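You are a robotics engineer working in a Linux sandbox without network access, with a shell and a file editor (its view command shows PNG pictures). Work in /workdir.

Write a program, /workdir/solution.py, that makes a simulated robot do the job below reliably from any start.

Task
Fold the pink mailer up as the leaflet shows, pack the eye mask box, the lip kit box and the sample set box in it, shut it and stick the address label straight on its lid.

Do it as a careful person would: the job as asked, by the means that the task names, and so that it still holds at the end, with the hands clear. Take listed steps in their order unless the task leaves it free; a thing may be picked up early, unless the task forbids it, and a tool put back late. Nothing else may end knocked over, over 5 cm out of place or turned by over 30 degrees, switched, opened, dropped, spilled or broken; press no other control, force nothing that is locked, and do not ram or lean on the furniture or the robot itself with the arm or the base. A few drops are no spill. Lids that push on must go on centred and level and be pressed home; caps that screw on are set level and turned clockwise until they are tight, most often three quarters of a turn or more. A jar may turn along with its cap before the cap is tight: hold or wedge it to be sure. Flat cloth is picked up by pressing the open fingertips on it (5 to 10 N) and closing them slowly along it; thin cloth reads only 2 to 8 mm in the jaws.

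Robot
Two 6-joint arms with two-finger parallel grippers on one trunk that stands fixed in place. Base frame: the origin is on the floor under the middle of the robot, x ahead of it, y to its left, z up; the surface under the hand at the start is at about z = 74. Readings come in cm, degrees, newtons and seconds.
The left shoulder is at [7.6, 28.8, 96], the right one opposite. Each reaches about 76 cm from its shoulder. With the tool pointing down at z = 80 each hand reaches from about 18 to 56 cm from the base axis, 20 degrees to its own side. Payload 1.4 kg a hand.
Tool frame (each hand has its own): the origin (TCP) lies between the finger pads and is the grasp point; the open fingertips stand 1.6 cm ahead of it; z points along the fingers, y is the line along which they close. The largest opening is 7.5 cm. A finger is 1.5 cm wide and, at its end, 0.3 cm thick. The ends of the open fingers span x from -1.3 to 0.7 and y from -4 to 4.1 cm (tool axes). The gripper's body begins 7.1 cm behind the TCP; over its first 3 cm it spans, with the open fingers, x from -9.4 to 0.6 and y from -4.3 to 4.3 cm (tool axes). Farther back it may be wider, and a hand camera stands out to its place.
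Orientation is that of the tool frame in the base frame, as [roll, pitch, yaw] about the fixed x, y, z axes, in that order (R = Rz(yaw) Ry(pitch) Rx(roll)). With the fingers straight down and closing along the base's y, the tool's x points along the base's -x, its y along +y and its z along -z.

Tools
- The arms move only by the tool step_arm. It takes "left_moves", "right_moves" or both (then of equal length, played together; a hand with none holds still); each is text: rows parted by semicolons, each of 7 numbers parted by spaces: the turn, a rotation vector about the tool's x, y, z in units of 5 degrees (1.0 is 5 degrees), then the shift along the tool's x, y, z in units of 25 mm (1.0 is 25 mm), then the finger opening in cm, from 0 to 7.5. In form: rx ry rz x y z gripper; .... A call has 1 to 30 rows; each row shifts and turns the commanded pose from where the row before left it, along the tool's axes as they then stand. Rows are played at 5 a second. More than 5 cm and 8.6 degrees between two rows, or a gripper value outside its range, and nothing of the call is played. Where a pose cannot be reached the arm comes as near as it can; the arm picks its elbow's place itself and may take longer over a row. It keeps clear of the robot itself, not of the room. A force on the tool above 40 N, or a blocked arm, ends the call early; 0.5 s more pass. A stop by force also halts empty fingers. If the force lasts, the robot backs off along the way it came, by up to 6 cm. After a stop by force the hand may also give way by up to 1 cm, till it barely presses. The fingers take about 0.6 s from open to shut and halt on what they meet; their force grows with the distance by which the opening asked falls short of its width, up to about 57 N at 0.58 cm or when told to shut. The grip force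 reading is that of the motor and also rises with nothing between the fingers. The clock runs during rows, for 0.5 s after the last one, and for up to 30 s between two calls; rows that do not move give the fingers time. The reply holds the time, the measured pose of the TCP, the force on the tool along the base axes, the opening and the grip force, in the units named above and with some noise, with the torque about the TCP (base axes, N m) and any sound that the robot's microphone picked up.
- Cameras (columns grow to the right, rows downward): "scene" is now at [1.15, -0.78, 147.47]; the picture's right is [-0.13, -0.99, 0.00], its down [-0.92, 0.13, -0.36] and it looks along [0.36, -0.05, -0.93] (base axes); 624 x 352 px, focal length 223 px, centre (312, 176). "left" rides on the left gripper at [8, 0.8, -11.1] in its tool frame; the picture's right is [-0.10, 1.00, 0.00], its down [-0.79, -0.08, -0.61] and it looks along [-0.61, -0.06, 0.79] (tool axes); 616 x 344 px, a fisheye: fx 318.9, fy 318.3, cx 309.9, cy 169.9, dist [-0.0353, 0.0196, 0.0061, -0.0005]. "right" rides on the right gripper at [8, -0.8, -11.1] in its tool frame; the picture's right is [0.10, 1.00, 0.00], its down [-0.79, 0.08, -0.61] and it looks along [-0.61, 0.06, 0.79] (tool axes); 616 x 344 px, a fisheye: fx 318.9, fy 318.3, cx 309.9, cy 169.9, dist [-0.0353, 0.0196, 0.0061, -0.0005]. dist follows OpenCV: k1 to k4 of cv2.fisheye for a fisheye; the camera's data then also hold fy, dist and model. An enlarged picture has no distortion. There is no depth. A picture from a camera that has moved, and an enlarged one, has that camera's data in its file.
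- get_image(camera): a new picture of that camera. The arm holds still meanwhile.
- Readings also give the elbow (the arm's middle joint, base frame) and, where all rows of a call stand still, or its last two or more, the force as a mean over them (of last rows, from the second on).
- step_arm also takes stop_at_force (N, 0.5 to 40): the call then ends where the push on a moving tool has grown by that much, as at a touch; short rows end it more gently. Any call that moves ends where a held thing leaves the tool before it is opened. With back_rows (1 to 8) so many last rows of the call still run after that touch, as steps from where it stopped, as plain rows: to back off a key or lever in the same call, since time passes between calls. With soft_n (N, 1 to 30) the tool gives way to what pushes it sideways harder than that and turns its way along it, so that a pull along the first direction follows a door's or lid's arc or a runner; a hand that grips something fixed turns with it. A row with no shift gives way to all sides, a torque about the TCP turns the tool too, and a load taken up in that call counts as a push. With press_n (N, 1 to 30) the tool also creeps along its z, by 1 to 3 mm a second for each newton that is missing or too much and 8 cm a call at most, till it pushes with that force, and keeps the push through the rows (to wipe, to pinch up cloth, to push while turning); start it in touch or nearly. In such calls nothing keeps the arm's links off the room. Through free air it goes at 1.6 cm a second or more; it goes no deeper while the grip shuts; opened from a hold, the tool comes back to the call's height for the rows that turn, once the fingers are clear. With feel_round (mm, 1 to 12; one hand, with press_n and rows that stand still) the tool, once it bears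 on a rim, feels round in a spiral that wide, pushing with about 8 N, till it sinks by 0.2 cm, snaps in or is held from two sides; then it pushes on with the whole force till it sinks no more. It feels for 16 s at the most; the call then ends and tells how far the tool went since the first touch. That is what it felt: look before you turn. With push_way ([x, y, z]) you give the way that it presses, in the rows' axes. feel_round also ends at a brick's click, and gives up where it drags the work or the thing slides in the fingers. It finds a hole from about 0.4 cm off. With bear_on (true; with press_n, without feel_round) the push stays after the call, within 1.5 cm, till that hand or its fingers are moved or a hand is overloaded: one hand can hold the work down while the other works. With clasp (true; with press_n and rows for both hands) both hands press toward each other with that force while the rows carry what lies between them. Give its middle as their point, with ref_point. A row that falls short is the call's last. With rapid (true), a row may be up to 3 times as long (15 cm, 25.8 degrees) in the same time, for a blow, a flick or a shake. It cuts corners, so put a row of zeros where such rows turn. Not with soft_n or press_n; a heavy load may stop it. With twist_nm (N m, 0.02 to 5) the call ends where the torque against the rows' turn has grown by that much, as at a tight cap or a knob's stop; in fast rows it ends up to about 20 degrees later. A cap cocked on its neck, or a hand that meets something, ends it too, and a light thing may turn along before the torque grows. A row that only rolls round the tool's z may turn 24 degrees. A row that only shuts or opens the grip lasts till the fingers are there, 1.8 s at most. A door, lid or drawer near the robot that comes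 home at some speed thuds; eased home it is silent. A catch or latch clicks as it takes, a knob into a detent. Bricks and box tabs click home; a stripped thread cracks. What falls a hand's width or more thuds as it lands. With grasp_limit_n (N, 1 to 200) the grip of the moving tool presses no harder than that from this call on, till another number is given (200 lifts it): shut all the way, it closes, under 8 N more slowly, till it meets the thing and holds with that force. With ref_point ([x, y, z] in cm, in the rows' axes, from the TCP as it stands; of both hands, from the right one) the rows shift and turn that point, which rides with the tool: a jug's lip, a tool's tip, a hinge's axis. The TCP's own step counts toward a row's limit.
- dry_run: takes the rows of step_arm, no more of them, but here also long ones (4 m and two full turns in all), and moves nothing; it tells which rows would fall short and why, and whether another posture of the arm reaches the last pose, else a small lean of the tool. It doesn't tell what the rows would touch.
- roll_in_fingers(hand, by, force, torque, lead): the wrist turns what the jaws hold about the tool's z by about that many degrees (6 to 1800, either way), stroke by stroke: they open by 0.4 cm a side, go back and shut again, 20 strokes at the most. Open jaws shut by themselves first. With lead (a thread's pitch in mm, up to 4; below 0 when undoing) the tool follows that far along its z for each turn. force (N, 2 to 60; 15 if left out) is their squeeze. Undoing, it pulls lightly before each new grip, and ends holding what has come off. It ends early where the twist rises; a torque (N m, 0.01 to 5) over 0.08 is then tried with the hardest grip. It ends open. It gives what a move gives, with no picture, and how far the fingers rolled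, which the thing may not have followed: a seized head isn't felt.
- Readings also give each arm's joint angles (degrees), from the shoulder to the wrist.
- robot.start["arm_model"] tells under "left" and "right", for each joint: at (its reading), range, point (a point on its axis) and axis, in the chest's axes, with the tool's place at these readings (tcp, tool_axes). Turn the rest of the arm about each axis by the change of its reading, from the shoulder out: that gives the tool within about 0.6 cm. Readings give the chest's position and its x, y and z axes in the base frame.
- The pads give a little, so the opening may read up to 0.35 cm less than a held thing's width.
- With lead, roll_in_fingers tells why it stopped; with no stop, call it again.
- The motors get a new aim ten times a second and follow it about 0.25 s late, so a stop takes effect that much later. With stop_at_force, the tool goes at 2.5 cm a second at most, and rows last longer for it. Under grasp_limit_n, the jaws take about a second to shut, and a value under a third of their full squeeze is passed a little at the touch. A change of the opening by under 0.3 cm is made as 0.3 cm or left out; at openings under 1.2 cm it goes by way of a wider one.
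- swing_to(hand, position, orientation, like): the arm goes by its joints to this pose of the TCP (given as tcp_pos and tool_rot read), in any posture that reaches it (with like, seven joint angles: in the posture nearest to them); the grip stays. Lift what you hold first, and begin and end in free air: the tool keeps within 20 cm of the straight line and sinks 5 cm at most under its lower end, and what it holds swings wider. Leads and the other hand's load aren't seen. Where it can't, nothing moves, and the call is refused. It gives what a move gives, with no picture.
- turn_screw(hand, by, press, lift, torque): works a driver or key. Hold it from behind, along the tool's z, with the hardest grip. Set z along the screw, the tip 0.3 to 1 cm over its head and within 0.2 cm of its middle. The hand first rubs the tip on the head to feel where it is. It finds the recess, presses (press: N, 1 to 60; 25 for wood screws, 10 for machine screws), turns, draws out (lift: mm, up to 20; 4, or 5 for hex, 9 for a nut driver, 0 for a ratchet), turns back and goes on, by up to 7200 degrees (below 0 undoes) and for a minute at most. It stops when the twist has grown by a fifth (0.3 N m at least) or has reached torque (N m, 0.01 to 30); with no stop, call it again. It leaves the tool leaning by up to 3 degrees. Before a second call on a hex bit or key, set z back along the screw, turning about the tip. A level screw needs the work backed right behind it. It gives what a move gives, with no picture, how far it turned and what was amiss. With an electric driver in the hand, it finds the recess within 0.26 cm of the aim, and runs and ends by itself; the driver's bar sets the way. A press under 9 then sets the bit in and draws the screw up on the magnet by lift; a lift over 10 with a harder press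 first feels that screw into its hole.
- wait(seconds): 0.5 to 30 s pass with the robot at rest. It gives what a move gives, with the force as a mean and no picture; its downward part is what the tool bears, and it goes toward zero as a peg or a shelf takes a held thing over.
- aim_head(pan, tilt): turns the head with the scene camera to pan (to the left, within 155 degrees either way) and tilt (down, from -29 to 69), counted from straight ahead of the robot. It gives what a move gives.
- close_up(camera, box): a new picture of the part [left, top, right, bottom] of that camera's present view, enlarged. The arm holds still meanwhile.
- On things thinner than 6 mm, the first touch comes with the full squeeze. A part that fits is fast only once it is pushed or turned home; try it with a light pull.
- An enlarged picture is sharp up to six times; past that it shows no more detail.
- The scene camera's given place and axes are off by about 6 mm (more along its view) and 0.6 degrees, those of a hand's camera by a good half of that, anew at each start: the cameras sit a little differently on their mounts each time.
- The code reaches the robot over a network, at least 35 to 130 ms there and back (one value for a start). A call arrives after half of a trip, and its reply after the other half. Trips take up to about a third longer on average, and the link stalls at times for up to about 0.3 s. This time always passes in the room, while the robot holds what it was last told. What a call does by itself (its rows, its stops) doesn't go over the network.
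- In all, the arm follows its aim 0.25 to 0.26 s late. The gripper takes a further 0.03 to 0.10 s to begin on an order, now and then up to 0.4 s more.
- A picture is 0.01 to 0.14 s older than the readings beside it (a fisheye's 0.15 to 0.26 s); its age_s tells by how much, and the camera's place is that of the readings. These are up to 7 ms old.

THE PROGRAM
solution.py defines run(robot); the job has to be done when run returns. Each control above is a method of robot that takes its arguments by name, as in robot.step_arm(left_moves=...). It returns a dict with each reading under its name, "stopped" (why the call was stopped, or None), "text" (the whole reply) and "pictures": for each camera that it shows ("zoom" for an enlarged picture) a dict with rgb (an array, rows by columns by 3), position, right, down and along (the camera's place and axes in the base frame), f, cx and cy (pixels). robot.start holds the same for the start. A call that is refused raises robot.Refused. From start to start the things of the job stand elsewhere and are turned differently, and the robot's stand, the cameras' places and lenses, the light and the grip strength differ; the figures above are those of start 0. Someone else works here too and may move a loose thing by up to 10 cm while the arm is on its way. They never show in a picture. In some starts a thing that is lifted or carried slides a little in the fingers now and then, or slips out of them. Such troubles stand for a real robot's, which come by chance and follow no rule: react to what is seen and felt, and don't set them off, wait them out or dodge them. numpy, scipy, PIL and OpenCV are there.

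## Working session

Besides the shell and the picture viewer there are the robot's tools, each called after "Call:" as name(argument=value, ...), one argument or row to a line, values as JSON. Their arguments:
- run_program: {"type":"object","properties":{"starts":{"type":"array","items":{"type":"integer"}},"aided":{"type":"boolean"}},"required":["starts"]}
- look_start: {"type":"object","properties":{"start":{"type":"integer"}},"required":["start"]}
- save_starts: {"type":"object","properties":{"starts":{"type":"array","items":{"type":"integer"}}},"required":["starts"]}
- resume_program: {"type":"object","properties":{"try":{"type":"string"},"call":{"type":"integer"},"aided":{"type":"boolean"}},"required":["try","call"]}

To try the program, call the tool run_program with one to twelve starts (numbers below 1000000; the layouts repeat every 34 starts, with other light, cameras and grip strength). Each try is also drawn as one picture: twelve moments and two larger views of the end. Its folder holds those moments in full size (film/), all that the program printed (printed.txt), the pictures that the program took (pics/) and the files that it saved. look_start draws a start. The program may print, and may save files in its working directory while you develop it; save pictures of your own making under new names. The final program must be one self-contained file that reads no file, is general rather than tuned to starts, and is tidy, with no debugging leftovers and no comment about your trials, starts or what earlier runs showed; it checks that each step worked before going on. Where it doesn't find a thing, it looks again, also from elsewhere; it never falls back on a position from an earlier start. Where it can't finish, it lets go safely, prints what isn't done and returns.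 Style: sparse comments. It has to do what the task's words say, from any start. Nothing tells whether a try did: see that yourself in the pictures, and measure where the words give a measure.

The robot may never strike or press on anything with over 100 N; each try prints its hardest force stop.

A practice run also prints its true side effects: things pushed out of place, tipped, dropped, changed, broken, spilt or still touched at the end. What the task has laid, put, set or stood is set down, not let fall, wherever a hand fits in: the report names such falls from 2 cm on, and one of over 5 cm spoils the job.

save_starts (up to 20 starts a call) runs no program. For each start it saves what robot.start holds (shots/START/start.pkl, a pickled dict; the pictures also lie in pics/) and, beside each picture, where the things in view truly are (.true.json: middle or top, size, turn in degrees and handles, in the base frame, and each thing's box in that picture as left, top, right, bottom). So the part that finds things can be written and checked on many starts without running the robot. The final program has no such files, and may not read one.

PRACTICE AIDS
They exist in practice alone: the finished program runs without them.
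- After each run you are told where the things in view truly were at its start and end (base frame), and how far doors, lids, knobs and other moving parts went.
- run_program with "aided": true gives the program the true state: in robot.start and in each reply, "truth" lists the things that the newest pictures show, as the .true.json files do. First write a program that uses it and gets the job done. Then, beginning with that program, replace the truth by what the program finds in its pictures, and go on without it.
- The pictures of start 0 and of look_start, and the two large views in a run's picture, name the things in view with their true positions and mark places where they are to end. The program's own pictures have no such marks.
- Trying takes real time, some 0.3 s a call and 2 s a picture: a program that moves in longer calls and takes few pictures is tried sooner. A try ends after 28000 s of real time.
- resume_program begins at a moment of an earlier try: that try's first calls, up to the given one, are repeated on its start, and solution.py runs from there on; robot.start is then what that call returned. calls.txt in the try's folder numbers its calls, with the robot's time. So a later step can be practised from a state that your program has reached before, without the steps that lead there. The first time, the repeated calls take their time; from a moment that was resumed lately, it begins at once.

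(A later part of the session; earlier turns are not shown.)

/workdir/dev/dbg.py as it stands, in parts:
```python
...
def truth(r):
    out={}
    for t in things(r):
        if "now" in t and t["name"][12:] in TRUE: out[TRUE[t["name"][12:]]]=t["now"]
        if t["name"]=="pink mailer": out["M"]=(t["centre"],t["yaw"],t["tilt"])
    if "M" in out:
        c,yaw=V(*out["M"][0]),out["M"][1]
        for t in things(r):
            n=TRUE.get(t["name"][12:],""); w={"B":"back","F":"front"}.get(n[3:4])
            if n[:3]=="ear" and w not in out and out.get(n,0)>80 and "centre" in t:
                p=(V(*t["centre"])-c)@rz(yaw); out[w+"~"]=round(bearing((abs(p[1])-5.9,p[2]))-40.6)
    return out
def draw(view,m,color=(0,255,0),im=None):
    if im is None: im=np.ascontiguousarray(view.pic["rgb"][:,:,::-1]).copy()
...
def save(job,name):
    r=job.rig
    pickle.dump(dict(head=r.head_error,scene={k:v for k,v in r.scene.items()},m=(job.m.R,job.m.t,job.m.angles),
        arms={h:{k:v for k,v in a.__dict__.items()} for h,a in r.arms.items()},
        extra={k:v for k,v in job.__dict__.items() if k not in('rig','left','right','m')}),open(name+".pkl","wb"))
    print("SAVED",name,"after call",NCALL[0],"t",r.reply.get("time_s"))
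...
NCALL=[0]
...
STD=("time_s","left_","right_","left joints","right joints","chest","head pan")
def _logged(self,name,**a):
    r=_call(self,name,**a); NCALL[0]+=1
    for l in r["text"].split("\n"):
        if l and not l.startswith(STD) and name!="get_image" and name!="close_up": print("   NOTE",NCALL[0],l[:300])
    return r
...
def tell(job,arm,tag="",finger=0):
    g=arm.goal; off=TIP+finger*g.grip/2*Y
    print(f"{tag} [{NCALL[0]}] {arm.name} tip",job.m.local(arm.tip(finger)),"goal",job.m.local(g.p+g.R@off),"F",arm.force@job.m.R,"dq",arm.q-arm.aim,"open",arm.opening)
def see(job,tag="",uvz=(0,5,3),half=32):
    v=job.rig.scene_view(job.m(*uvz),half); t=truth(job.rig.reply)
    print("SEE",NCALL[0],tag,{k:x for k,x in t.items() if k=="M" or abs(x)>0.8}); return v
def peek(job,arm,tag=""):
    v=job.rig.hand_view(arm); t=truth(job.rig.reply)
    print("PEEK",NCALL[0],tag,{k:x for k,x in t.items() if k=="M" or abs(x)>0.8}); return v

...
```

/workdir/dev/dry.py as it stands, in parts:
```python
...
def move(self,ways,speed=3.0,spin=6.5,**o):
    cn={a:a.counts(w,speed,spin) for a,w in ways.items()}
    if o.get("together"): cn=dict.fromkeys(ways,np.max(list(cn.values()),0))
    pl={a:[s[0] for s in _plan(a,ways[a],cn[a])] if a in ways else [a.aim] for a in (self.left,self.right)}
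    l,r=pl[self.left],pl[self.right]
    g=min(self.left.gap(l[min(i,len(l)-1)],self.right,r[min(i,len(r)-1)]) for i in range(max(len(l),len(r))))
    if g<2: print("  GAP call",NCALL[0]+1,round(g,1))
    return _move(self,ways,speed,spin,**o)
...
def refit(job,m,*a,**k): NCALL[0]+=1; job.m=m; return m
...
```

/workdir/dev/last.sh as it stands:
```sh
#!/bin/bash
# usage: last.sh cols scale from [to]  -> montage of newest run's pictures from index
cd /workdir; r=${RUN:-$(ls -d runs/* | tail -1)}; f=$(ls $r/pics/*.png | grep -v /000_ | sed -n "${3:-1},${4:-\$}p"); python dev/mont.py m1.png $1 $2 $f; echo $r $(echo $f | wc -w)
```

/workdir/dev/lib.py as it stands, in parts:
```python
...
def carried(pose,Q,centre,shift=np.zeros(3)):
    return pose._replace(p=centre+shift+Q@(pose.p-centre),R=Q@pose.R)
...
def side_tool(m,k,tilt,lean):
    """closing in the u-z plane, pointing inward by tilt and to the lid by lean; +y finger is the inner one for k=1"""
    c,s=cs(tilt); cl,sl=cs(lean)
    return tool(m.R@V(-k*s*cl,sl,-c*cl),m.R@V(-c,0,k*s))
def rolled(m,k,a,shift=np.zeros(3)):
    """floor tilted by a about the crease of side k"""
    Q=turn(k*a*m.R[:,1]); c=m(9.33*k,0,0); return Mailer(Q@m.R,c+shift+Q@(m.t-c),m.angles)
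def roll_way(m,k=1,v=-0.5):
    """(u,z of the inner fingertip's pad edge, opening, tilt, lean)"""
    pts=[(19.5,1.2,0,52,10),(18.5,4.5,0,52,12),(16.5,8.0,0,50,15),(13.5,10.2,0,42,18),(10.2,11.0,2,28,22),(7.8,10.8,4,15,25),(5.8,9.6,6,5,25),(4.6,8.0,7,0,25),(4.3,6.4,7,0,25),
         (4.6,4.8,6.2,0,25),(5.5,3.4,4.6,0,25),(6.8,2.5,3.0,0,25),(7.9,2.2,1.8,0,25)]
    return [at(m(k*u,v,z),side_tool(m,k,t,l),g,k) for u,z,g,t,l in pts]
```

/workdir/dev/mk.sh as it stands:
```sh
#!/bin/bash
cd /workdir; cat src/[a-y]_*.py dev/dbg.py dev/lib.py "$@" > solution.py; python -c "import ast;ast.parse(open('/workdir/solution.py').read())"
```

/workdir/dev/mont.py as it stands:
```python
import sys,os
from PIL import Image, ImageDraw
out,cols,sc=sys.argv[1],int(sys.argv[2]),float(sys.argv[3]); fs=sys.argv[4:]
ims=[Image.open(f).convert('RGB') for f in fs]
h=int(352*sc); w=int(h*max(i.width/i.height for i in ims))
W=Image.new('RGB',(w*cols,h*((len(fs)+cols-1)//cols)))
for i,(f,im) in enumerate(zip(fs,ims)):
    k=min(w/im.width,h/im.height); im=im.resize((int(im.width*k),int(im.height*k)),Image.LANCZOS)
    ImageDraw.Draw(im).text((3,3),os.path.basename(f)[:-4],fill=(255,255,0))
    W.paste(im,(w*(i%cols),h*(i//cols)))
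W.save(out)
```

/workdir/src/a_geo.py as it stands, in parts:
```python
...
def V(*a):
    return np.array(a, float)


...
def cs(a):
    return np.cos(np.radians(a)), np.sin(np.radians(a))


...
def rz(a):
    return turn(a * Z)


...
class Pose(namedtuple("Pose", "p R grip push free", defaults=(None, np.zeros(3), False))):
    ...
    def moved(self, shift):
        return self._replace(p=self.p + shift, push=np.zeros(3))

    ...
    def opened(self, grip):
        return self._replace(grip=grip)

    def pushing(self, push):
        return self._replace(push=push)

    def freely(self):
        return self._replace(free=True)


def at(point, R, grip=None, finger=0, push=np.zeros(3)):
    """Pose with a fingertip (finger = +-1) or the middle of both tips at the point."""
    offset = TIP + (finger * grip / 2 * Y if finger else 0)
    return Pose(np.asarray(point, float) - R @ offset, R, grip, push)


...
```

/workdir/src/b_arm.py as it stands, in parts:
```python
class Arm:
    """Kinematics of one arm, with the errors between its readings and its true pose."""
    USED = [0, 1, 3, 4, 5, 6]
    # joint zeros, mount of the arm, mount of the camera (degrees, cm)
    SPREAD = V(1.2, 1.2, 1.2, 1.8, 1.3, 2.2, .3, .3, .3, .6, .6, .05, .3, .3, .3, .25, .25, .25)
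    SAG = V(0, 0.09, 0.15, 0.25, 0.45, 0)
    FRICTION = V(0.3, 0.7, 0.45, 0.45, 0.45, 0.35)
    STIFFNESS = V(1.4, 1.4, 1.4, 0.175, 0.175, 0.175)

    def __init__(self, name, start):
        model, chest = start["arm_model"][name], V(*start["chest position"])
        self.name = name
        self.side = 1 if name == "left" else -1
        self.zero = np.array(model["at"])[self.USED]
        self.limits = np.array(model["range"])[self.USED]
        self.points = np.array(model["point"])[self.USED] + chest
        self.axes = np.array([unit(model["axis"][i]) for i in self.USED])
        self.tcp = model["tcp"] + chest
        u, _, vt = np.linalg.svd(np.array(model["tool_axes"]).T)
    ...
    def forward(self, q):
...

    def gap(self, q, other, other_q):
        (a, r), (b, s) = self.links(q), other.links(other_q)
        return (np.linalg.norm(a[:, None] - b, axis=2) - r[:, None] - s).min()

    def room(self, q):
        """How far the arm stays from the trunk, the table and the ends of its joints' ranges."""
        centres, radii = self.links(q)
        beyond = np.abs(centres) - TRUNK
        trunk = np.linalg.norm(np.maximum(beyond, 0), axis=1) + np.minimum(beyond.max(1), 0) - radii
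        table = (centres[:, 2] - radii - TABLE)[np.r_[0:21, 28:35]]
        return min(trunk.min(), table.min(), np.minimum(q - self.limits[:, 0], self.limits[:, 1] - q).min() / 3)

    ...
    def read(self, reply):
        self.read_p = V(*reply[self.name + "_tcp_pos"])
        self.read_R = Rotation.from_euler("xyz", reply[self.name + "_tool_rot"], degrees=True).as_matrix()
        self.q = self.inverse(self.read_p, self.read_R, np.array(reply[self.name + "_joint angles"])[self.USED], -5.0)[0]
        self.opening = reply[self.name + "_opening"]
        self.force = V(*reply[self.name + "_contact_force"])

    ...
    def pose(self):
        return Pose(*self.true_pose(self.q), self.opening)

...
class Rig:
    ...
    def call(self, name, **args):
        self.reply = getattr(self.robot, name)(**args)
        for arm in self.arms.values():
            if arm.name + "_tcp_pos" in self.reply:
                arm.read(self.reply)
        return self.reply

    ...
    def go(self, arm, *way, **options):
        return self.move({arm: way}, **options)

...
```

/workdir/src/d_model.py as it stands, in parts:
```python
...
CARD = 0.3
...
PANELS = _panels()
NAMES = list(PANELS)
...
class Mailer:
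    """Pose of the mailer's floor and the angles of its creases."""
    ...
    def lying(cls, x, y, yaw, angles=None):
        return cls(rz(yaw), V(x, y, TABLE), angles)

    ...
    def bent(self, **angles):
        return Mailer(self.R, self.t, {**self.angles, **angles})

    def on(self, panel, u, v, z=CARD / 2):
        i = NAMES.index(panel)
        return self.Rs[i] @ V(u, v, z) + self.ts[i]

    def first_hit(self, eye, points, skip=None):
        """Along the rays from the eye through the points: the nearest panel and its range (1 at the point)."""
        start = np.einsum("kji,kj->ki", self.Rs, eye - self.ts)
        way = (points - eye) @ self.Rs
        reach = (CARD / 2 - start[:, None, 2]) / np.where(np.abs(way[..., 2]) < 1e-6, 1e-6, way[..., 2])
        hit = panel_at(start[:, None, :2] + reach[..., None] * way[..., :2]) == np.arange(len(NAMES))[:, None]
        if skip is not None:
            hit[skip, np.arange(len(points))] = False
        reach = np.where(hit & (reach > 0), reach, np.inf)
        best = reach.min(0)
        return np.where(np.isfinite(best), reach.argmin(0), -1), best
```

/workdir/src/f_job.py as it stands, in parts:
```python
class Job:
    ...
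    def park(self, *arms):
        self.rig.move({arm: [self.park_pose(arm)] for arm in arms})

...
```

View /workdir/m1.png

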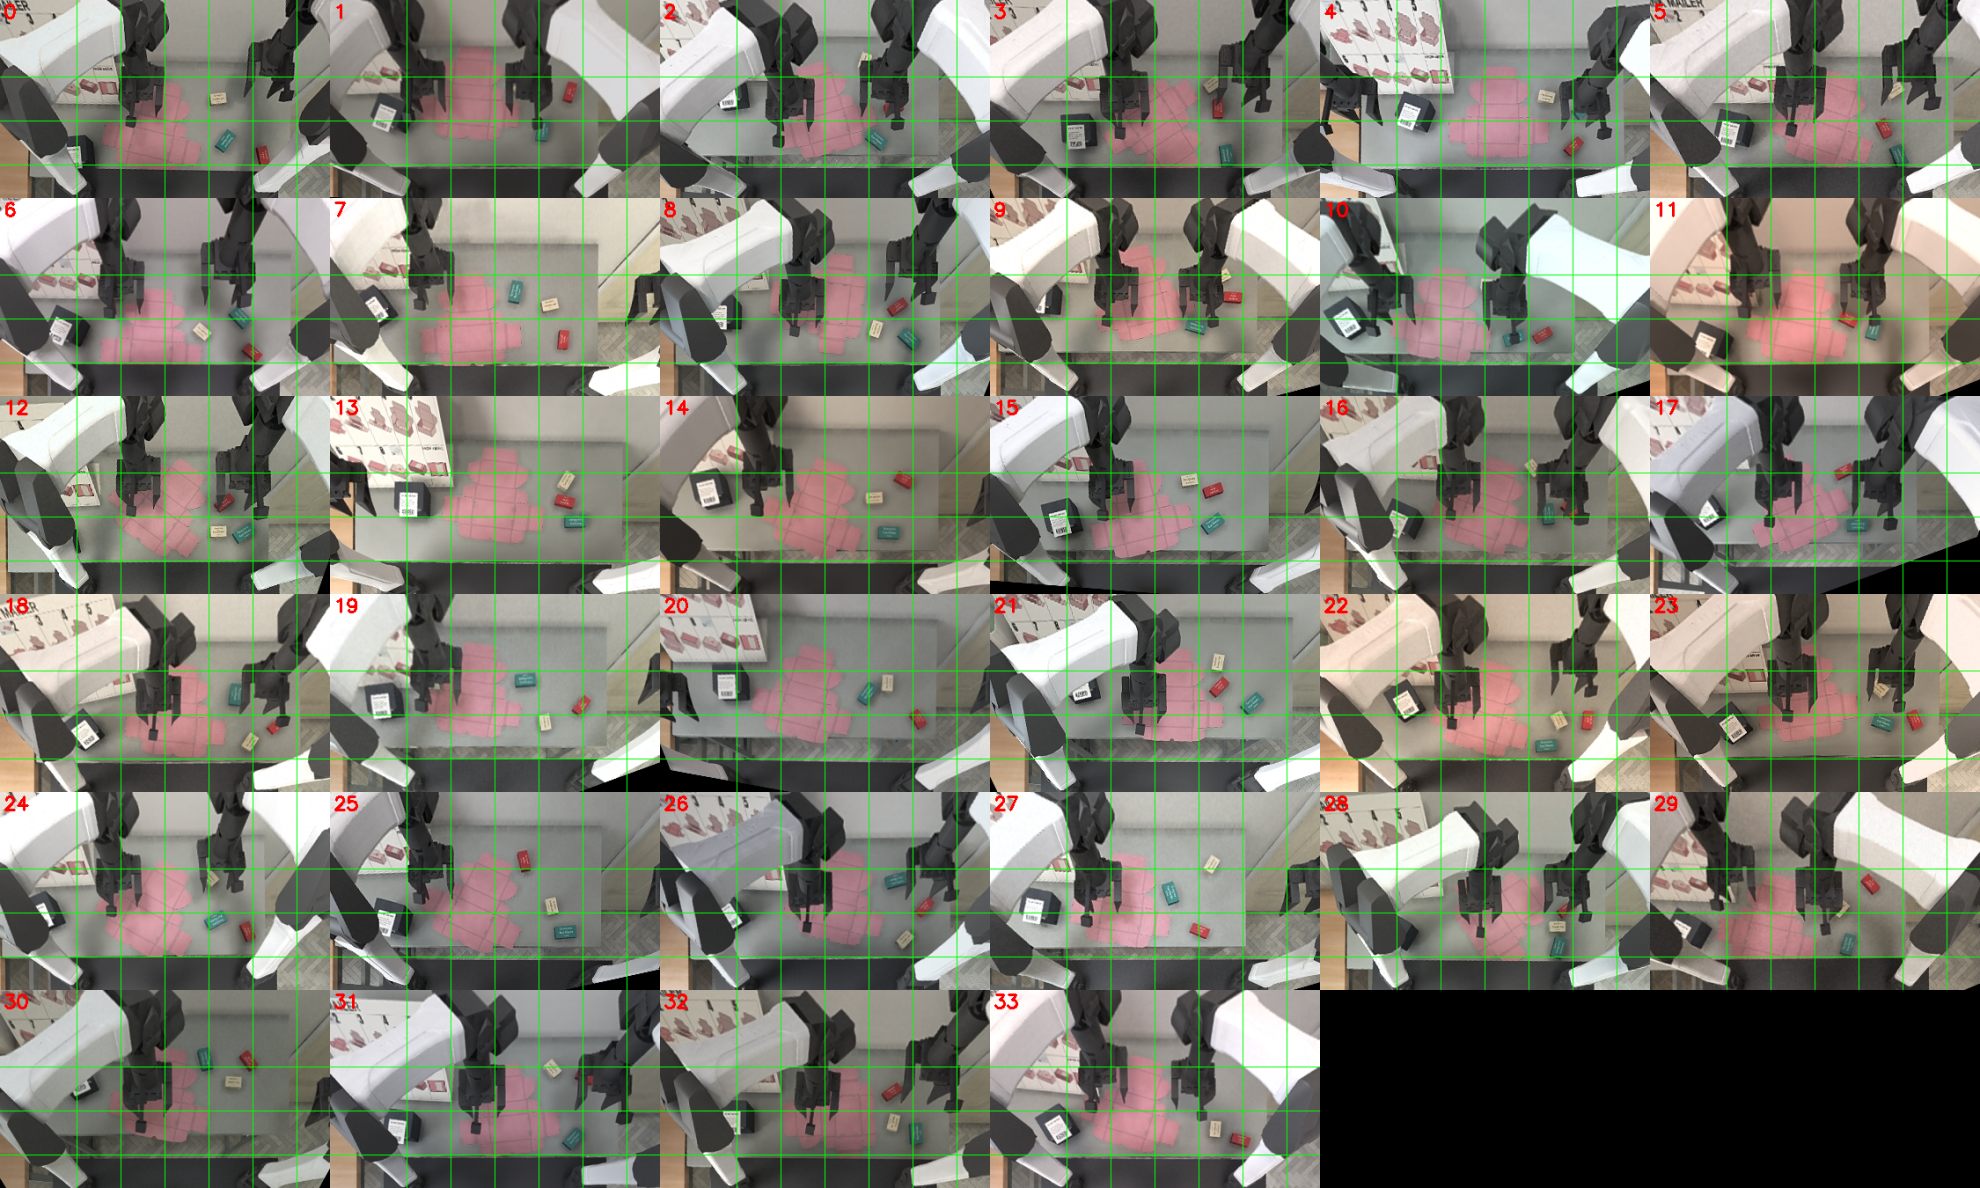

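```bash
cd /workdir && python - <<'EOF'
p='src/b_arm.py'; s=open(p).read()
s=s.replace('''    def gap(self, q, other, other_q):''','''    def hull(self, q):
        """Spheres (centres, radii) that fill the arm from its elbow to the roots of its fingers."""
        p, R, points, _ = self.forward(q)
        arm = np.vstack([np.linspace(points[2], points[3], 6), np.linspace(points[3], points[4], 3)])
        return np.vstack([arm, p + self.HAND[:, :3] @ R.T]), np.r_[np.full(len(arm), 4.0), self.HAND[:, 3]]

    def clearance(self, q, blocks):
        centres, radii = self.hull(q)
        return min([(block.distance(centres) - radii).min() for block in blocks], default=np.inf)

    def gap(self, q, other, other_q):''')
s=s.replace('''    STIFFNESS = V(1.4, 1.4, 1.4, 0.175, 0.175, 0.175)
''','''    STIFFNESS = V(1.4, 1.4, 1.4, 0.175, 0.175, 0.175)
    HAND = V(*[(x, y, -8.6, 1.5) for x in (-7.9, -4.4, -0.9) for y in (-3, 0, 3)], (-4.4, 0, -13, 3.3),
             (-4.4, 0, -17, 3.3), (-3, 0, -5, 2.5), (1.5, 0, -13.5, 1), (5, 0, -12.7, 1), (8.5, 0, -12, 1.9))
''')
open(p,'w').write(s)
p='src/a_geo.py'; s=open(p).read()
s=s.replace('''def at(point''','''class Block(namedtuple("Block", "centre R half")):
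    """A box in the room."""

    def distance(self, points):
        beyond = np.abs((points - self.centre) @ self.R) - self.half
        return np.linalg.norm(np.maximum(beyond, 0), axis=-1) + np.minimum(beyond.max(-1), 0)


def at(point''',1)
open(p,'w').write(s)
p='src/d_model.py'; s=open(p).read()
s=s.replace('''    def first_hit(''','''    def blocks(self, *panels):
        out = []
        for name in panels:
            outline = np.array(PANELS[name][3])
            low, high = outline.min(0), outline.max(0)
            out.append(Block(self.on(name, *(low + high) / 2), self.Rs[NAMES.index(name)], V(*(high - low) / 2, CARD / 2)))
        return out

    def first_hit(''',1)
open(p,'w').write(s)
p='dev/dry.py'; s=open(p).read()
s=s.replace('''    return out
Arm.plan=plan''','''    j=JOB[0]
    if j:
        for n,b in (("feeder",[Block(V(41.8,30.7,77.7),rz(-111),V(6,6,3.8))]),("leaflet",[Block(V(63,36,87),np.eye(3),V(10,21,14))]),*[(n,j.m.blocks(n)) for n in ("lid","tuck","wingL","wingR","front")]):
            c=[self.clearance(qq,b) for qq in q]
            if min(c)<0.5: i=np.argmin(c); cc,rr=self.hull(q[i]); print("  HIT call",NCALL[0]+1,self.name,n,round(min(c),1),"step",i,"/",len(c),"sphere",np.argmin(b[0].distance(cc)-rr))
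    return out
Arm.plan=plan
JOB=[None]; _restore=restore
def restore(*a): JOB[0]=_restore(*a); return JOB[0]''')
open(p,'w').write(s)
EOF
cat > dev/e.py <<'EOF'
def run(robot):
    job=restore(robot,"/workdir/runs/054_start4/dragged.pkl"); NCALL[0]=133; rig=job.rig; m=job.m
    L,Rt=job.left,job.right
    A=Rt.pose.opened(0); rig.go(Rt,A,A,A,A,A,grasp_limit_n=200)
    B=L.pose.opened(2); rig.go(L,B,B,B,B.back(8)); job.park(L)
    m=refit(job,m.bent(back=92,front=89,earBR=88,earFR=88),dict(front=2,back=2,lid=4))
    A=Rt.pose.opened(0); m1=Mailer.lying(40,-13,-88,m.angles); Q=m1.R@m.R.T
    A1=carried(A,Q,m.t,m1.t-m.t); job.m=m1
    rig.go(Rt,A.moved(1.5*Z),A1.moved(1.5*Z),A1.pushing(-5*Z),speed=1.5)
    m=refit(job,m1,dict(front=2,back=2,lid=4)); U=-m.R[:,0]
    def back(a): return at(m.bent(earBL=a).on("earBL",-8.98-3.3,5.9+2.4,-0.35),side_tool(m,-1,45,np.interp(a,(0,130),(0,45))),0)
    S=back(-20)
    rig.go(L,S.moved(6*U+6*Z).freely(),S._replace(p=S.p+4*U),S)
    rig.go(L,*[back(a) for a in range(0,196,15)],speed=2); tell(job,L); see(job,uvz=(-4,0,3),half=20)
    rig.call("wait",seconds=2)
    rig.go(L,*[back(a) for a in range(150,59,-15)],back(60).moved(4*U+6*Z))
    def front(a): c,s=cs(a); return at(m(-9-3.6*c-0.4*s,-5.9+3.6*s-0.6*c,4.3),side_tool(m,-1,35,np.interp(a,(0,120),(15,8))),0)
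    S=front(-30)
    rig.go(L,S.moved(8*Z).freely(),S)
    rig.go(L,*[front(a) for a in range(-15,181,15)],speed=2); tell(job,L,"front"); see(job,uvz=(-4,0,3),half=20)
    rig.call("wait",seconds=1)
    rig.go(L,*[front(a) for a in range(165,59,-15)],front(60).moved(8*U+8*Z))
    m=refit(job,m.bent(earBL=90,earFL=90),dict(front=2,back=2,lid=4,earBL=8,earFL=8),uvz=(-4,0,3),half=24); save(job,"leftears")
    A1=Rt.goal
    rig.go(Rt,A1.moved(4*Z),speed=1.5); see(job)
    way=roll_way(m,-1); S=way[0].moved(0.6*Z)
    rig.go(L,S.moved(5*U+6*Z).freely(),S.moved(5*U),S); peek(job,L)
    rig.move({Rt:[A1],L:[way[1]]},speed=1.0,together=True); see(job); save(job,"under")
    for a,b in ((2,3),(3,5),(5,7),(7,9),(9,11),(11,13)):
        rig.go(L,*way[a:b],speed=1.5); tell(job,L,b,-1); peek(job,L)
    save(job,"rolled")
    C=at(m(-8.95,-0.5,2.4),side_tool(m,-1,0,25),0); rig.go(L,C,C,C,C); tell(job,L,"shut"); peek(job,L); see(job,uvz=(-4,0,3),half=20)
    C=C.opened(3); rig.go(L,C,C,C,C); peek(job,L,"open")
EOF
sed -i 's/^def _logged(self,name,\*\*a):/def _logged(self,name,**a):/; s/if l and not l.startswith(STD)/if l and not l.startswith(STD+("stops so far",))/' dev/dbg.py
dev/mk.sh dev/e.py; python dev/dry.py
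```

```text
  HIT call 135 left front -0.0 step 2 / 6 sphere 20
  HIT call 138 right lid -0.0 step 0 / 12 sphere 11
  HIT call 140 left leaflet -6.0 step 11 / 17 sphere 8
  HIT call 141 left leaflet -1.0 step 0 / 14 sphere 7
  HIT call 141 left lid 0.3 step 13 / 14 sphere 20
  HIT call 141 left wingL -1.6 step 13 / 14 sphere 9
  HIT call 141 left front 0.5 step 13 / 14 sphere 23
  HIT call 146 left wingL -1.3 step 8 / 14 sphere 9
  HIT call 149 left wingL -1.3 step 4 / 12 sphere 9
  HIT call 151 right lid 0.4 step 2 / 3 sphere 11
  HIT call 151 right tuck 0.5 step 2 / 3 sphere 11
  HIT call 153 left feeder -1.5 step 4 / 7 sphere 11
  HIT call 155 right lid 0.5 step 0 / 4 sphere 11
  HIT call 161 left tuck -0.0 step 4 / 5 sphere 9
  HIT call 163 left tuck 0.0 step 0 / 4 sphere 9
  HIT call 165 left lid 0.2 step 1 / 3 sphere 9
  HIT call 165 left tuck 0.1 step 0 / 3 sphere 9
  HIT call 167 left lid 0.3 step 0 / 2 sphere 9
  HIT call 169 left lid 0.3 step 0 / 4 sphere 9
  HIT call 172 left lid 0.3 step 3 / 4 sphere 9
dry ok 173
```

```bash
cd /workdir && sed -i 's/Block(V(63,36,87),np.eye(3),V(10,21,14))/Block(V(62.6,35.7,87.3),ry(36),V(.5,21,16.5))/; s/if min(c)<0.5:/if min(c)<0:/' dev/dry.py && sed -i 's/np.interp(a,(0,120),(15,8))),0)/16),0)/; s/s-0.6\*c,4.3)/s-0.6*c,4.6)/; s/S.moved(5\*U+6\*Z).freely(),S.moved(5\*U),S/S.moved(4.3*U+8*Z).freely(),S.moved(4.3*U+1.5*Z),S/; s/lying(40,-13,-88/lying(39,-14,-88/' dev/e.py; dev/mk.sh dev/e.py; python dev/dry.py
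```

```text
  HIT call 135 left front -0.0 step 2 / 6 sphere 20
  HIT call 138 right lid -1.1 step 0 / 12 sphere 11
  HIT call 141 left wingL -1.6 step 13 / 14 sphere 9
  HIT call 161 left tuck -0.0 step 4 / 5 sphere 9
dry ok 173
```

Call:
resume_program(
  try="054_start4",
  call=133,
  aided=true,
)

```text
start 4: the program ran to its end; ended at 466 s after 40 calls; force stops 0; side effects: parcel right front ear is still touched; parcel right back ear is still touched; parcel left inner is still touched; picture: runs/056_start4/film.png
truly, at the start (base frame, cm): pink mailer middle [36.6, -5.0, 74.1], turned -91.0 degrees; eye mask box middle [46.0, -43.1, 74.8], turned -52.0 degrees; pink mailer inside top [37.0, -5.0, 74.3], turned -91.0 degrees; lip kit box middle [29.1, -38.5, 74.8], turned -45.0 degrees; sample set box middle [51.3, -26.4, 74.8], turned 76.0 degrees; address label middle [39.3, 32.5, 81.5], turned -111.0 degrees; pink mailer right inner wall middle [36.3, -24.4, 74.1], turned to 0.0 degrees (shut 90.0, open 0.0); label feeder middle [42.6, 31.2, 77.7], turned -111.0 degrees; pink mailer right wall top middle [36.4, -21.0, 74.1], turned to 0.0 degrees (shut 90.0, open 0.0); pink mailer right front ear middle [27.5, -16.5, 74.1], turned to -0.0 degrees (shut 90.0, open 0.0); pink mailer right outer wall middle [36.4, -17.5, 74.1], turned to -0.0 degrees (shut 90.0, open 0.0); pink mailer right back ear middle [45.4, -16.8, 74.1], turned to 0.0 degrees (shut 90.0, open 0.0); pink mailer front wall middle [27.6, -4.9, 74.1], turned to 0.0 degrees (shut 90.0, open 0.0); pink mailer left inner wall middle [37.0, 14.4, 74.1], turned to 0.0 degrees (shut 90.0, open 0.0); mailer leaflet middle [63.4, 36.2, 87.3], turned -90.0 degrees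; pink mailer left wall top middle [36.9, 11.0, 74.1], turned to 0.0 degrees (shut 90.0, open 0.0)
truly, at the end (base frame, cm): pink mailer middle [39.4, -15.0, 74.1], turned -86.0 degrees; eye mask box middle [46.0, -43.1, 74.8], turned -52.0 degrees; pink mailer inside top [39.8, -14.9, 74.3], turned -86.0 degrees; lip kit box middle [29.1, -38.5, 74.8], turned -45.0 degrees; sample set box middle [51.3, -26.4, 74.8], turned 76.0 degrees; address label middle [39.3, 32.5, 81.5], turned -111.0 degrees; pink mailer left inner wall middle [38.7, -7.0, 78.0], turned to 118.0 degrees (shut 90.0, open 0.0); pink mailer left outer wall middle [38.6, -5.6, 77.3], turned to 89.5 degrees (shut 90.0, open 0.0); pink mailer left front ear middle [35.3, -6.2, 77.3], turned to 89.5 degrees (shut 90.0, open 0.0); pink mailer left wall top middle [38.7, -5.9, 80.7], turned to 44.8 degrees (shut 90.0, open 0.0); pink mailer right front ear middle [36.7, -24.1, 77.3], turned to 92.3 degrees (shut 90.0, open 0.0); pink mailer right back ear middle [43.2, -23.6, 77.1], turned to 92.0 degrees (shut 90.0, open 0.0); pink mailer right outer wall middle [40.3, -27.4, 74.2], turned to 0.3 degrees (shut 90.0, open 0.0); pink mailer right wall top middle [40.6, -30.9, 74.2], turned to 0.8 degrees (shut 90.0, open 0.0); pink mailer front wall middle [33.4, -15.4, 77.3], turned to 87.9 degrees (shut 90.0, open 0.0); pink mailer left lid wing middle [44.4, -4.0, 86.3], turned to -1.9 degrees (shut 90.0, open 0.0)
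truly, parts that move: pink mailer right inner wall turns from 90 (shut) to 0 (open) degrees: 0 at the start, 0 to 0.7 on the way, 0.7 at the end; pink mailer right wall top turns from 90 (shut) to 0 (open) degrees: 0 at the start, 0 to 0.8 on the way, 0.8 at the end; pink mailer right front ear turns from 90 (shut) to 0 (open) degrees: -0 at the start, -0 to 93 on the way, 92.3 at the end; pink mailer right outer wall turns from 90 (shut) to 0 (open) degrees: -0 at the start, -0 to 0.4 on the way, 0.3 at the end; pink mailer right back ear turns from 90 (shut) to 0 (open) degrees: 0 at the start, 0 to 92.6 on the way, 92 at the end; pink mailer front wall turns from 90 (shut) to 0 (open) degrees: 0 at the start, 0 to 89 on the way, 87.9 at the end; pink mailer left inner wall turns from 90 (shut) to 0 (open) degrees: 0 at the start, -0.1 to 128.9 on the way, 118 at the end; pink mailer left wall top turns from 90 (shut) to 0 (open) degrees: 0 at the start, -0.5 to 53.8 on the way, 44.8 at the end
': ([39.3, -15.1, 74.1], -86.0, 0), 'innerL': 8.6, 'earFR': 92.4, 'earBR': 92.1, 'topL': 9.6, 'outerL': 33.9, 'front': 88.2, 'back': 91.8}
5 [159] left tip [-10.85  -0.78  10.57] goal [-10.21  -0.51  10.98] F [-3.08 -1.47 -0.5 ] dq [-0.28 -0.09  0.36  1.14 -0.14 -0.62] open 1.98
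PEEK 160  {'M': ([39.3, -15.0, 74.1], -86.0, 0), 'innerL': 5.9, 'earFR': 92.4, 'earBR': 92.1, 'topL': 6.8, 'wingL': -1.2, 'outerL': 75.4, 'earFL': 88.1, 'earBL': 89.3, 'front~': 88, 'back~': 92}
7 [161] left tip [-6.59 -0.62  9.8 ] goal [-5.81 -0.51  9.58] F [-5.13 -2.75  2.3 ] dq [-0.22 -0.73  0.34  1.42  0.39 -0.69] open 6.01
PEEK 162  {'M': ([39.3, -15.0, 74.1], -86.0, 0), 'earFR': 92.3, 'earBR': 92.1, 'innerL': 13.9, 'topL': 29.6, 'wingL': -4.0, 'outerL': 89.3, 'earFL': 89.5, 'earBL': 89.5, 'front~': 88, 'back~': 92}
9 [163] left tip [-5.07 -0.65  7.38] goal [-4.31 -0.51  6.38] F [-1.11 -0.98  4.1 ] dq [-0.18 -1.38 -0.16  2.48  0.32 -0.63] open 6.96
PEEK 164  {'M': ([39.3, -15.0, 74.1], -86.0, 0), 'topL': 36.1, 'earFR': 92.4, 'earBR': 92.1, 'innerL': 55.2, 'outerL': 90.4, 'earFL': 90.0, 'earBL': 90.0, 'wingL': -3.6, 'front~': 88, 'back~': 92}
11 [165] left tip [-4.65 -0.14  4.79] goal [-5.51 -0.51  3.39] F [-2.03  0.73  4.6 ] dq [ 0.17 -1.44 -0.19 -0.89  0.13  0.03] open 4.55
PEEK 166  {'M': ([39.4, -15.0, 74.1], -86.0, 0), 'innerL': 90.8, 'topL': 36.5, 'earFR': 92.2, 'outerL': 90.4, 'earBR': 91.9, 'earFL': 90.0, 'earBL': 90.0, 'front': 88.0, 'back~': 92}
13 [167] left tip [-7.04  0.03  3.25] goal [-7.91 -0.51  2.19] F [1.56 0.43 1.  ] dq [ 0.13 -0.88 -0.58 -0.82  0.44 -0.09] open 1.82
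PEEK 168  {'M': ([39.4, -15.0, 74.1], -86.0, 0), 'innerL': 128.9, 'outerL': 90.4, 'earFL': 90.0, 'topL': 36.0, 'earFR': 92.3, 'earBR': 92.0, 'earBL': 89.9, 'front': 87.9, 'back~': 92}
SAVED rolled after call 168 t None
shut [169] left tip [-8.33  0.01  3.16] goal [-8.96 -0.51  2.39] F [1.14 1.18 2.3 ] dq [ 0.07 -0.64 -0.4  -1.    0.43 -1.38] open 0.89
PEEK 170  {'M': ([39.4, -15.0, 74.1], -86.0, 0), 'innerL': 124.7, 'outerL': 90.5, 'earFL': 90.0, 'topL': 53.3, 'earFR': 92.3, 'earBR': 92.0, 'earBL': 90.0, 'front': 87.9, 'back~': 93}
SEE 171  {'M': ([39.4, -15.0, 74.1], -86.0, 0), 'innerL': 124.5, 'outerL': 90.5, 'earFL': 90.0, 'topL': 53.8, 'earFR': 92.3, 'earBR': 92.0, 'earBL': 90.0, 'front': 87.9, 'back~': 93}
PEEK 173 open {'M': ([39.4, -15.0, 74.1], -86.0, 0), 'innerL': 118.0, 'outerL': 89.5, 'earFL': 89.5, 'topL': 44.8, 'earFR': 92.3, 'earBR': 92.0, 'earBL': 89.5, 'front': 87.9, 'back~': 93}
```

```bash
cd /workdir && cut -c1-200 runs/056_start4/printed.txt | sed -n 5,18p; dev/last.sh 4 0.6 4
```

```text
 [141] left tip [-5.86  5.24  1.63] goal [-5.67  6.19  2.54] F [-1.7 -1.7  1.8] dq [ 0.47  0.16  0.59  1.25 -0.46  0.2 ] open 0.0
SEE 142  {'M': ([39.9, -13.8, 74.1], -90.0, 0), 'earBL': 158.9, 'earFR': 86.4, 'earBR': 87.3, 'back': 92.1, 'earFL': 1.1, 'front~': 89}
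front [146] left tip [-6.1  -4.53  4.06] goal [-5.41 -5.31  4.58] F [ 0.51  3.48 -1.3 ] dq [-0.73  0.51 -0.23  0.52  1.32 -0.48] open 0.0
SEE 147  {'M': ([39.0, -14.3, 74.1], -84.0, 0), 'earFL': 152.0, 'earFR': 91.8, 'earBR': 91.5, 'earBL': 89.3, 'front': 88.5, 'back~': 92}
SEE 150  {'M': ([39.0, -14.3, 74.1], -84.0, 0), 'earFR': 91.9, 'earBR': 91.6, 'front': 88.5, 'back': 92.0, 'wingR': -9.9, 'wingL': -1.2}
   FIT [ 38.23 -14.67  74.  ] -83.7 tilt 0 {'front': (89, 2.0), 'back': (91, 0.9), 'lid': (-1, 1.5), 'earBL': (90, 8.0), 'earFL': (90, 8.0)} 0.56 102
SAVED leftears after call 150 t None
SEE 152  {'M': ([39.5, -14.1, 78.1], -85.0, 1), 'earFR': 90.6, 'earBR': 90.5, 'front': 88.3, 'back': 91.8, 'wingR': -9.9}
PEEK 154  {'M': ([39.6, -15.3, 77.8], -85.0, 3), 'earFR': 93.0, 'earBR': 92.6, 'front': 88.4, 'back': 91.9}
SEE 156  {'M': ([39.3, -15.1, 74.1], -86.0, 0), 'earFR': 92.5, 'earBR': 92.2, 'innerL': 10.2, 'topL': 11.0, 'outerL': 12.8, 'front': 88.2, 'back': 91.8}
SAVED under after call 156 t None
3 [157] left tip [-16.85  -0.83   7.34] goal [-16.5   -0.51   7.99] F [-0.39  1.05 -2.  ] dq [-0.04  0.45  0.07  1.11  0.25 -0.57] open 0.0
PEEK 158  {'M': ([39.3, -15.1, 74.1], -86.0, 0), 'innerL': 8.6, 'earFR': 92.4, 'earBR': 92.1, 'topL': 9.6, 'outerL': 33.9, 'front': 88.2, 'back': 91.8}
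5 [159] left tip [-10.85  -0.78  10.57] goal [-10.21  -0.51  10.98] F [-3.08 -1.47 -0.5 ] dq [-0.28 -0.09  0.36  1.14 -0.14 -0.62] open 1.98
runs/056_start4 15
```

View /workdir/m1.png

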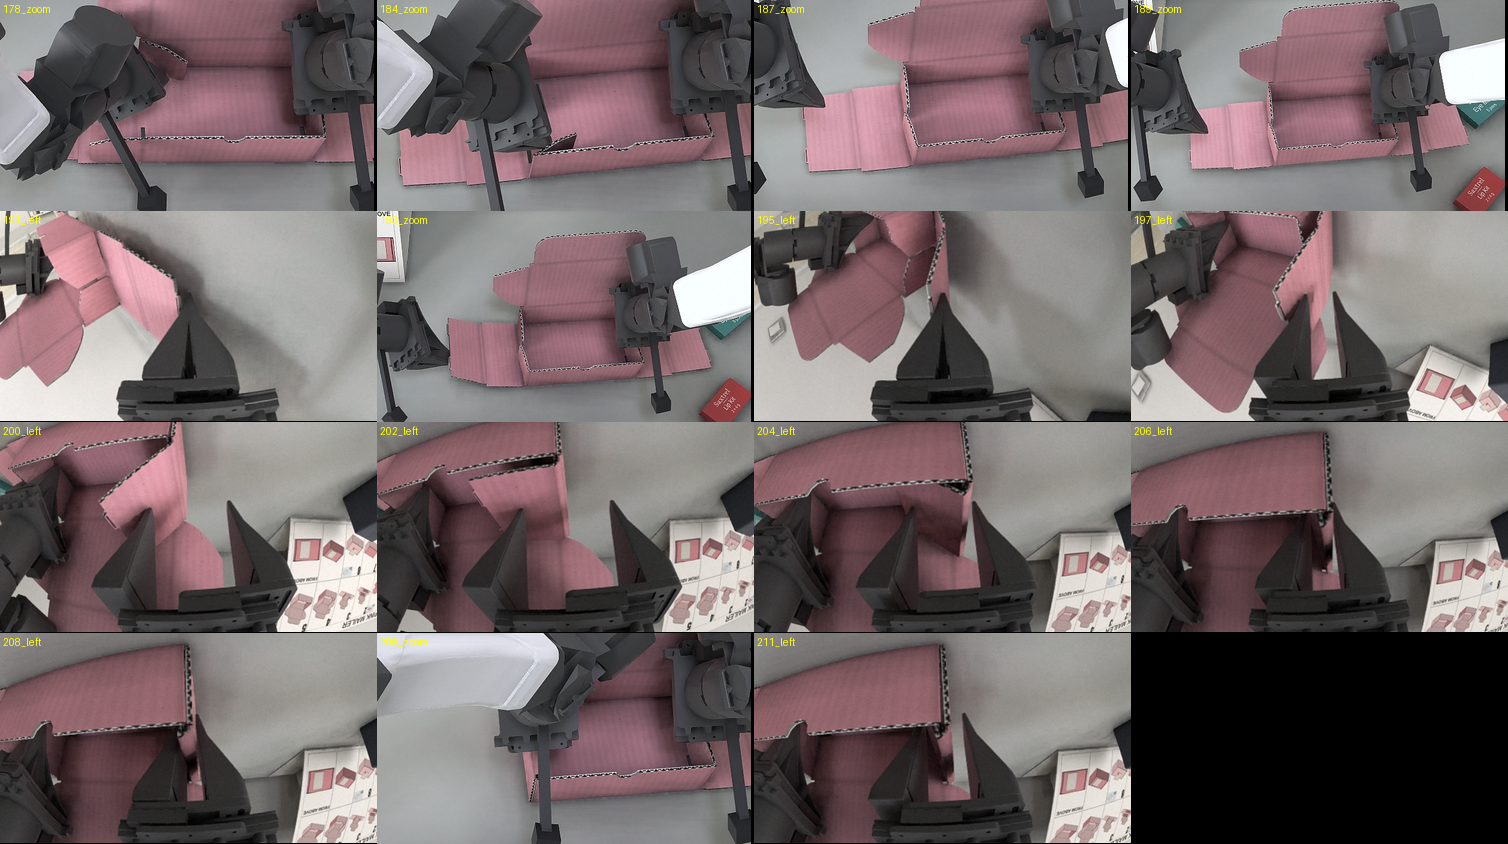

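```bash
cd /workdir
cat > dev/e.py <<'EOF'
def run(robot):
    job=restore(robot,"/workdir/runs/056_start4/rolled.pkl"); NCALL[0]=168; rig=job.rig; m=job.m
    L,Rt=job.left,job.right
    def P(u,z,g,t=0,l=25): return at(m(-u,0,z),side_tool(m,-1,t,l),g,-1)
    C=at(m(-8.85,0,3.4),side_tool(m,-1,0,25),0); rig.go(L,C,C,C,C,C,grasp_limit_n=6); tell(job,L,"shut"); peek(job,L)
    for F in (6,14):
        D=C.moved(-1*Z).pushing(-F*Z); rig.go(L,D,D,D,speed=0.5); tell(job,L,F); peek(job,L)
    A=Rt.pose.opened(1.5); rig.go(Rt,A,A,A,A); see(job,"R open",uvz=(0,0,3),half=20)
    D=L.pose.opened(1.4); rig.go(L,D,D,D,D); peek(job,L,"loose")
    rig.go(L,C.opened(1.4),C,C,C,C,C); tell(job,L,"shut"); peek(job,L)
    for F in (6,14):
        D=C.moved(-1*Z).pushing(-F*Z); rig.go(L,D,D,D,speed=0.5); tell(job,L,F); peek(job,L)
    D=L.pose.opened(3); rig.go(L,D,D,D,D); peek(job,L,"open")
EOF
dev/mk.sh dev/e.py; python dev/dry.py
```

```text
dry ok 186
```

Call:
resume_program(
  try="056_start4",
  call=168,
  aided=true,
)

```text
start 4: the program ran to its end; ended at 485 s after 18 calls; force stops 0; side effects: parcel is still touched; parcel left inner is still touched; picture: runs/057_start4/film.png
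truly, at the start (base frame, cm): pink mailer middle [36.6, -5.0, 74.1], turned -91.0 degrees; eye mask box middle [46.0, -43.1, 74.8], turned -52.0 degrees; pink mailer inside top [37.0, -5.0, 74.3], turned -91.0 degrees; lip kit box middle [29.1, -38.5, 74.8], turned -45.0 degrees; sample set box middle [51.3, -26.4, 74.8], turned 76.0 degrees; address label middle [39.3, 32.5, 81.5], turned -111.0 degrees; pink mailer right inner wall middle [36.3, -24.4, 74.1], turned to 0.0 degrees (shut 90.0, open 0.0); label feeder middle [42.6, 31.2, 77.7], turned -111.0 degrees; pink mailer right wall top middle [36.4, -21.0, 74.1], turned to 0.0 degrees (shut 90.0, open 0.0); pink mailer right front ear middle [27.5, -16.5, 74.1], turned to -0.0 degrees (shut 90.0, open 0.0); pink mailer right outer wall middle [36.4, -17.5, 74.1], turned to -0.0 degrees (shut 90.0, open 0.0); pink mailer right back ear middle [45.4, -16.8, 74.1], turned to 0.0 degrees (shut 90.0, open 0.0); pink mailer front wall middle [27.6, -4.9, 74.1], turned to 0.0 degrees (shut 90.0, open 0.0); pink mailer left inner wall middle [37.0, 14.4, 74.1], turned to 0.0 degrees (shut 90.0, open 0.0); mailer leaflet middle [63.4, 36.2, 87.3], turned -90.0 degrees; pink mailer left wall top middle [36.9, 11.0, 74.1], turned to 0.0 degrees (shut 90.0, open 0.0)
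truly, at the end (base frame, cm): pink mailer middle [38.8, -13.4, 74.1], turned -84.0 degrees; eye mask box middle [46.0, -43.1, 74.8], turned -52.0 degrees; pink mailer inside top [39.2, -13.3, 74.3], turned -84.0 degrees; lip kit box middle [29.1, -38.5, 74.8], turned -45.0 degrees; sample set box middle [51.3, -26.4, 74.8], turned 76.0 degrees; address label middle [39.3, 32.5, 81.5], turned -111.0 degrees; pink mailer left outer wall middle [37.8, -4.1, 77.3], turned to 90.4 degrees (shut 90.0, open 0.0); pink mailer left front ear middle [34.4, -4.8, 77.4], turned to 89.9 degrees (shut 90.0, open 0.0); pink mailer left inner wall middle [37.9, -5.0, 77.8], turned to 122.6 degrees (shut 90.0, open 0.0); pink mailer right outer wall middle [40.2, -25.8, 74.2], turned to 0.6 degrees (shut 90.0, open 0.0); pink mailer right back ear middle [43.1, -22.2, 77.1], turned to 83.7 degrees (shut 90.0, open 0.0); pink mailer right front ear middle [36.3, -23.0, 77.4], turned to 83.6 degrees (shut 90.0, open 0.0); pink mailer left wall top middle [37.9, -4.4, 80.7], turned to 51.1 degrees (shut 90.0, open 0.0); pink mailer right wall top middle [40.6, -29.3, 74.2], turned to 0.8 degrees (shut 90.0, open 0.0); pink mailer right inner wall middle [40.9, -32.7, 74.3], turned to 0.7 degrees (shut 90.0, open 0.0); pink mailer front wall middle [32.7, -14.0, 77.3], turned to 85.3 degrees (shut 90.0, open 0.0)
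truly, parts that move: pink mailer right inner wall turns from 90 (shut) to 0 (open) degrees: 0 at the start, 0 to 0.7 on the way, 0.7 at the end; pink mailer right wall top turns from 90 (shut) to 0 (open) degrees: 0 at the start, 0 to 0.8 on the way, 0.8 at the end; pink mailer right front ear turns from 90 (shut) to 0 (open) degrees: -0 at the start, -0 to 93 on the way, 83.6 at the end; pink mailer right outer wall turns from 90 (shut) to 0 (open) degrees: -0 at the start, -0 to 5.1 on the way, 0.6 at the end; pink mailer right back ear turns from 90 (shut) to 0 (open) degrees: 0 at the start, 0 to 92.6 on the way, 83.7 at the end; pink mailer front wall turns from 90 (shut) to 0 (open) degrees: 0 at the start, 0 to 89 on the way, 85.3 at the end; pink mailer left inner wall turns from 90 (shut) to 0 (open) degrees: 0 at the start, -0.1 to 128.9 on the way, 122.6 at the end; pink mailer left wall top turns from 90 (shut) to 0 (open) degrees: 0 at the start, -0.5 to 52.3 on the way, 51.1 at the end
shut [169] left tip [-8.39 -0.2   3.37] goal [-8.86 -0.01  3.39] F [-0.74 -0.32 -2.3 ] dq [ 0.19 -0.04  0.11 -0.72 -0.72  0.43] open 1.55
PEEK 170  {'M': ([39.2, -14.6, 74.2], -85.0, 0), 'innerL': 128.2, 'outerL': 90.4, 'topL': 39.4, 'earFL': 90.1, 'earFR': 92.2, 'earBR': 91.8, 'earBL': 90.1, 'front': 87.9, 'back~': 92}
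6 [171] left tip [-8.45 -0.31  2.69] goal [-8.86 -0.01  2.39] F [-0.77  0.29  6.4 ] dq [ 0.23 -0.58  0.29 -0.39 -0.87  0.01] open 1.52
PEEK 172  {'M': ([39.2, -14.6, 74.1], -85.0, 0), 'innerL': 127.1, 'outerL': 90.4, 'earFL': 90.1, 'topL': 42.2, 'earFR': 92.2, 'earBR': 91.8, 'earBL': 90.1, 'front': 87.9, 'back~': 92}
14 [173] left tip [-8.86 -1.09  0.46] goal [-8.86 -0.01  2.39] F [4.07 1.26 6.  ] dq [ 0.28  1.99  0.75 -1.3  -2.2   0.44] open 1.52
PEEK 174  {'M': ([39.2, -14.4, 74.1], -85.0, 0), 'earFL': 90.1, 'outerL': 90.4, 'innerL': 124.6, 'earFR': 91.8, 'earBR': 91.4, 'topL': 48.6, 'earBL': 90.1, 'front': 87.9, 'back~': 92}
SEE 176 R open {'M': ([39.2, -14.4, 74.1], -85.0, 0), 'earFL': 90.1, 'outerL': 90.4, 'innerL': 123.9, 'earFR': 85.5, 'earBR': 88.0, 'topL': 49.4, 'earBL': 90.1, 'front': 87.9, 'back~': 92}
PEEK 178 loose {'M': ([39.2, -14.4, 74.1], -85.0, 0), 'earFL': 90.1, 'outerL': 90.4, 'innerL': 123.8, 'earFR': 85.5, 'earBR': 88.0, 'topL': 49.7, 'earBL': 90.0, 'front': 87.8, 'back~': 92}
shut [179] left tip [-9.16 -0.61  2.47] goal [-8.86 -0.01  3.39] F [ 0.85 -1.4  -1.7 ] dq [ 0.11  1.04  0.07  0.45 -0.91 -0.  ] open 1.52
PEEK 180  {'M': ([39.2, -13.9, 75.0], -85.0, 5), 'earFL': 90.0, 'outerL': 90.4, 'innerL': 123.4, 'earFR': 83.6, 'outerR': 5.1, 'earBR': 87.9, 'topL': 50.3, 'earBL': 90.0, 'front': 87.6, 'back~': 86}
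6 [181] left tip [-9.89 -1.2   0.76] goal [-8.86 -0.01  2.39] F [0.72 0.12 1.4 ] dq [ 0.18  1.43  0.99  0.81 -1.2  -0.27] open 1.45
PEEK 182  {'M': ([38.8, -13.3, 74.2], -84.0, 0), 'earFL': 90.0, 'outerL': 90.4, 'innerL': 123.3, 'earBR': 83.7, 'earFR': 83.6, 'topL': 51.2, 'earBL': 90.0, 'front~': 88, 'back~': 93}
14 [183] left tip [-10.    -1.41   0.55] goal [-8.86 -0.01  2.39] F [-0.15  0.42  8.  ] dq [ 0.14  1.79  0.72  1.36 -1.67 -0.26] open 1.42
PEEK 184  {'M': ([38.8, -13.3, 74.1], -84.0, 0), 'earFL': 90.0, 'outerL': 90.4, 'innerL': 122.7, 'earBR': 83.7, 'earFR': 83.6, 'topL': 52.3, 'earBL': 90.0, 'front~': 88, 'back~': 92}
PEEK 186 open {'M': ([38.8, -13.4, 74.1], -84.0, 0), 'outerL': 90.4, 'earFL': 89.9, 'innerL': 122.6, 'earBR': 83.7, 'earFR': 83.6, 'topL': 51.1, 'earBL': 90.0, 'front~': 86, 'back~': 91}
```

```bash
cd /workdir && cat > dev/e.py <<'EOF'
def run(robot):
    job=restore(robot,"/workdir/runs/056_start4/under.pkl"); NCALL[0]=156; rig=job.rig; m=job.m
    L,Rt=job.left,job.right
    m=refit(job,m.bent(outerL=13,topL=11,innerL=10),dict(front=2,back=2,outerL=3,innerL=5))
    def P(u,z,g,t,l): return at(m(-u,-0.3,z),side_tool(m,-1,t,l),g,-1)
    way=[P(*p) for p in ((16.5,8.0,0,52,14),(13.5,10.2,1,52,16),(10.2,11.0,4,52,18),(7.8,10.4,6.5,54,20),(6.5,8.8,7,56,20),(6.5,7.2,6.6,58,20),(6.9,6.0,6,60,20))]
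    for a,b in ((0,3),(3,5),(5,7)):
        rig.go(L,*way[a:b],speed=1.5); tell(job,L,b,-1); peek(job,L)
    for F in (5,12):
        rig.go(L,way[-1].pushing(-F*Z)); tell(job,L,"press",-1); peek(job,L)
    see(job,uvz=(-6,0,3),half=16); save(job,"pressed")
    for p,F in (((6.9,5.1,4.0,45,22),10),((7.2,4.3,2.8,30,24),8),((7.75,3.6,1.9,15,25),6),((8.5,3.2,0.6,0,25),4)):
        rig.go(L,P(*p).pushing(-F*Z),speed=1.0,spin=4); tell(job,L,p,-1); peek(job,L)
    C=L.pose; rig.go(L,C.opened(0.6),*[C.opened(3)]*4); peek(job,L,"open")
EOF
dev/mk.sh dev/e.py; python dev/dry.py
```

```text
dry ok 178
```

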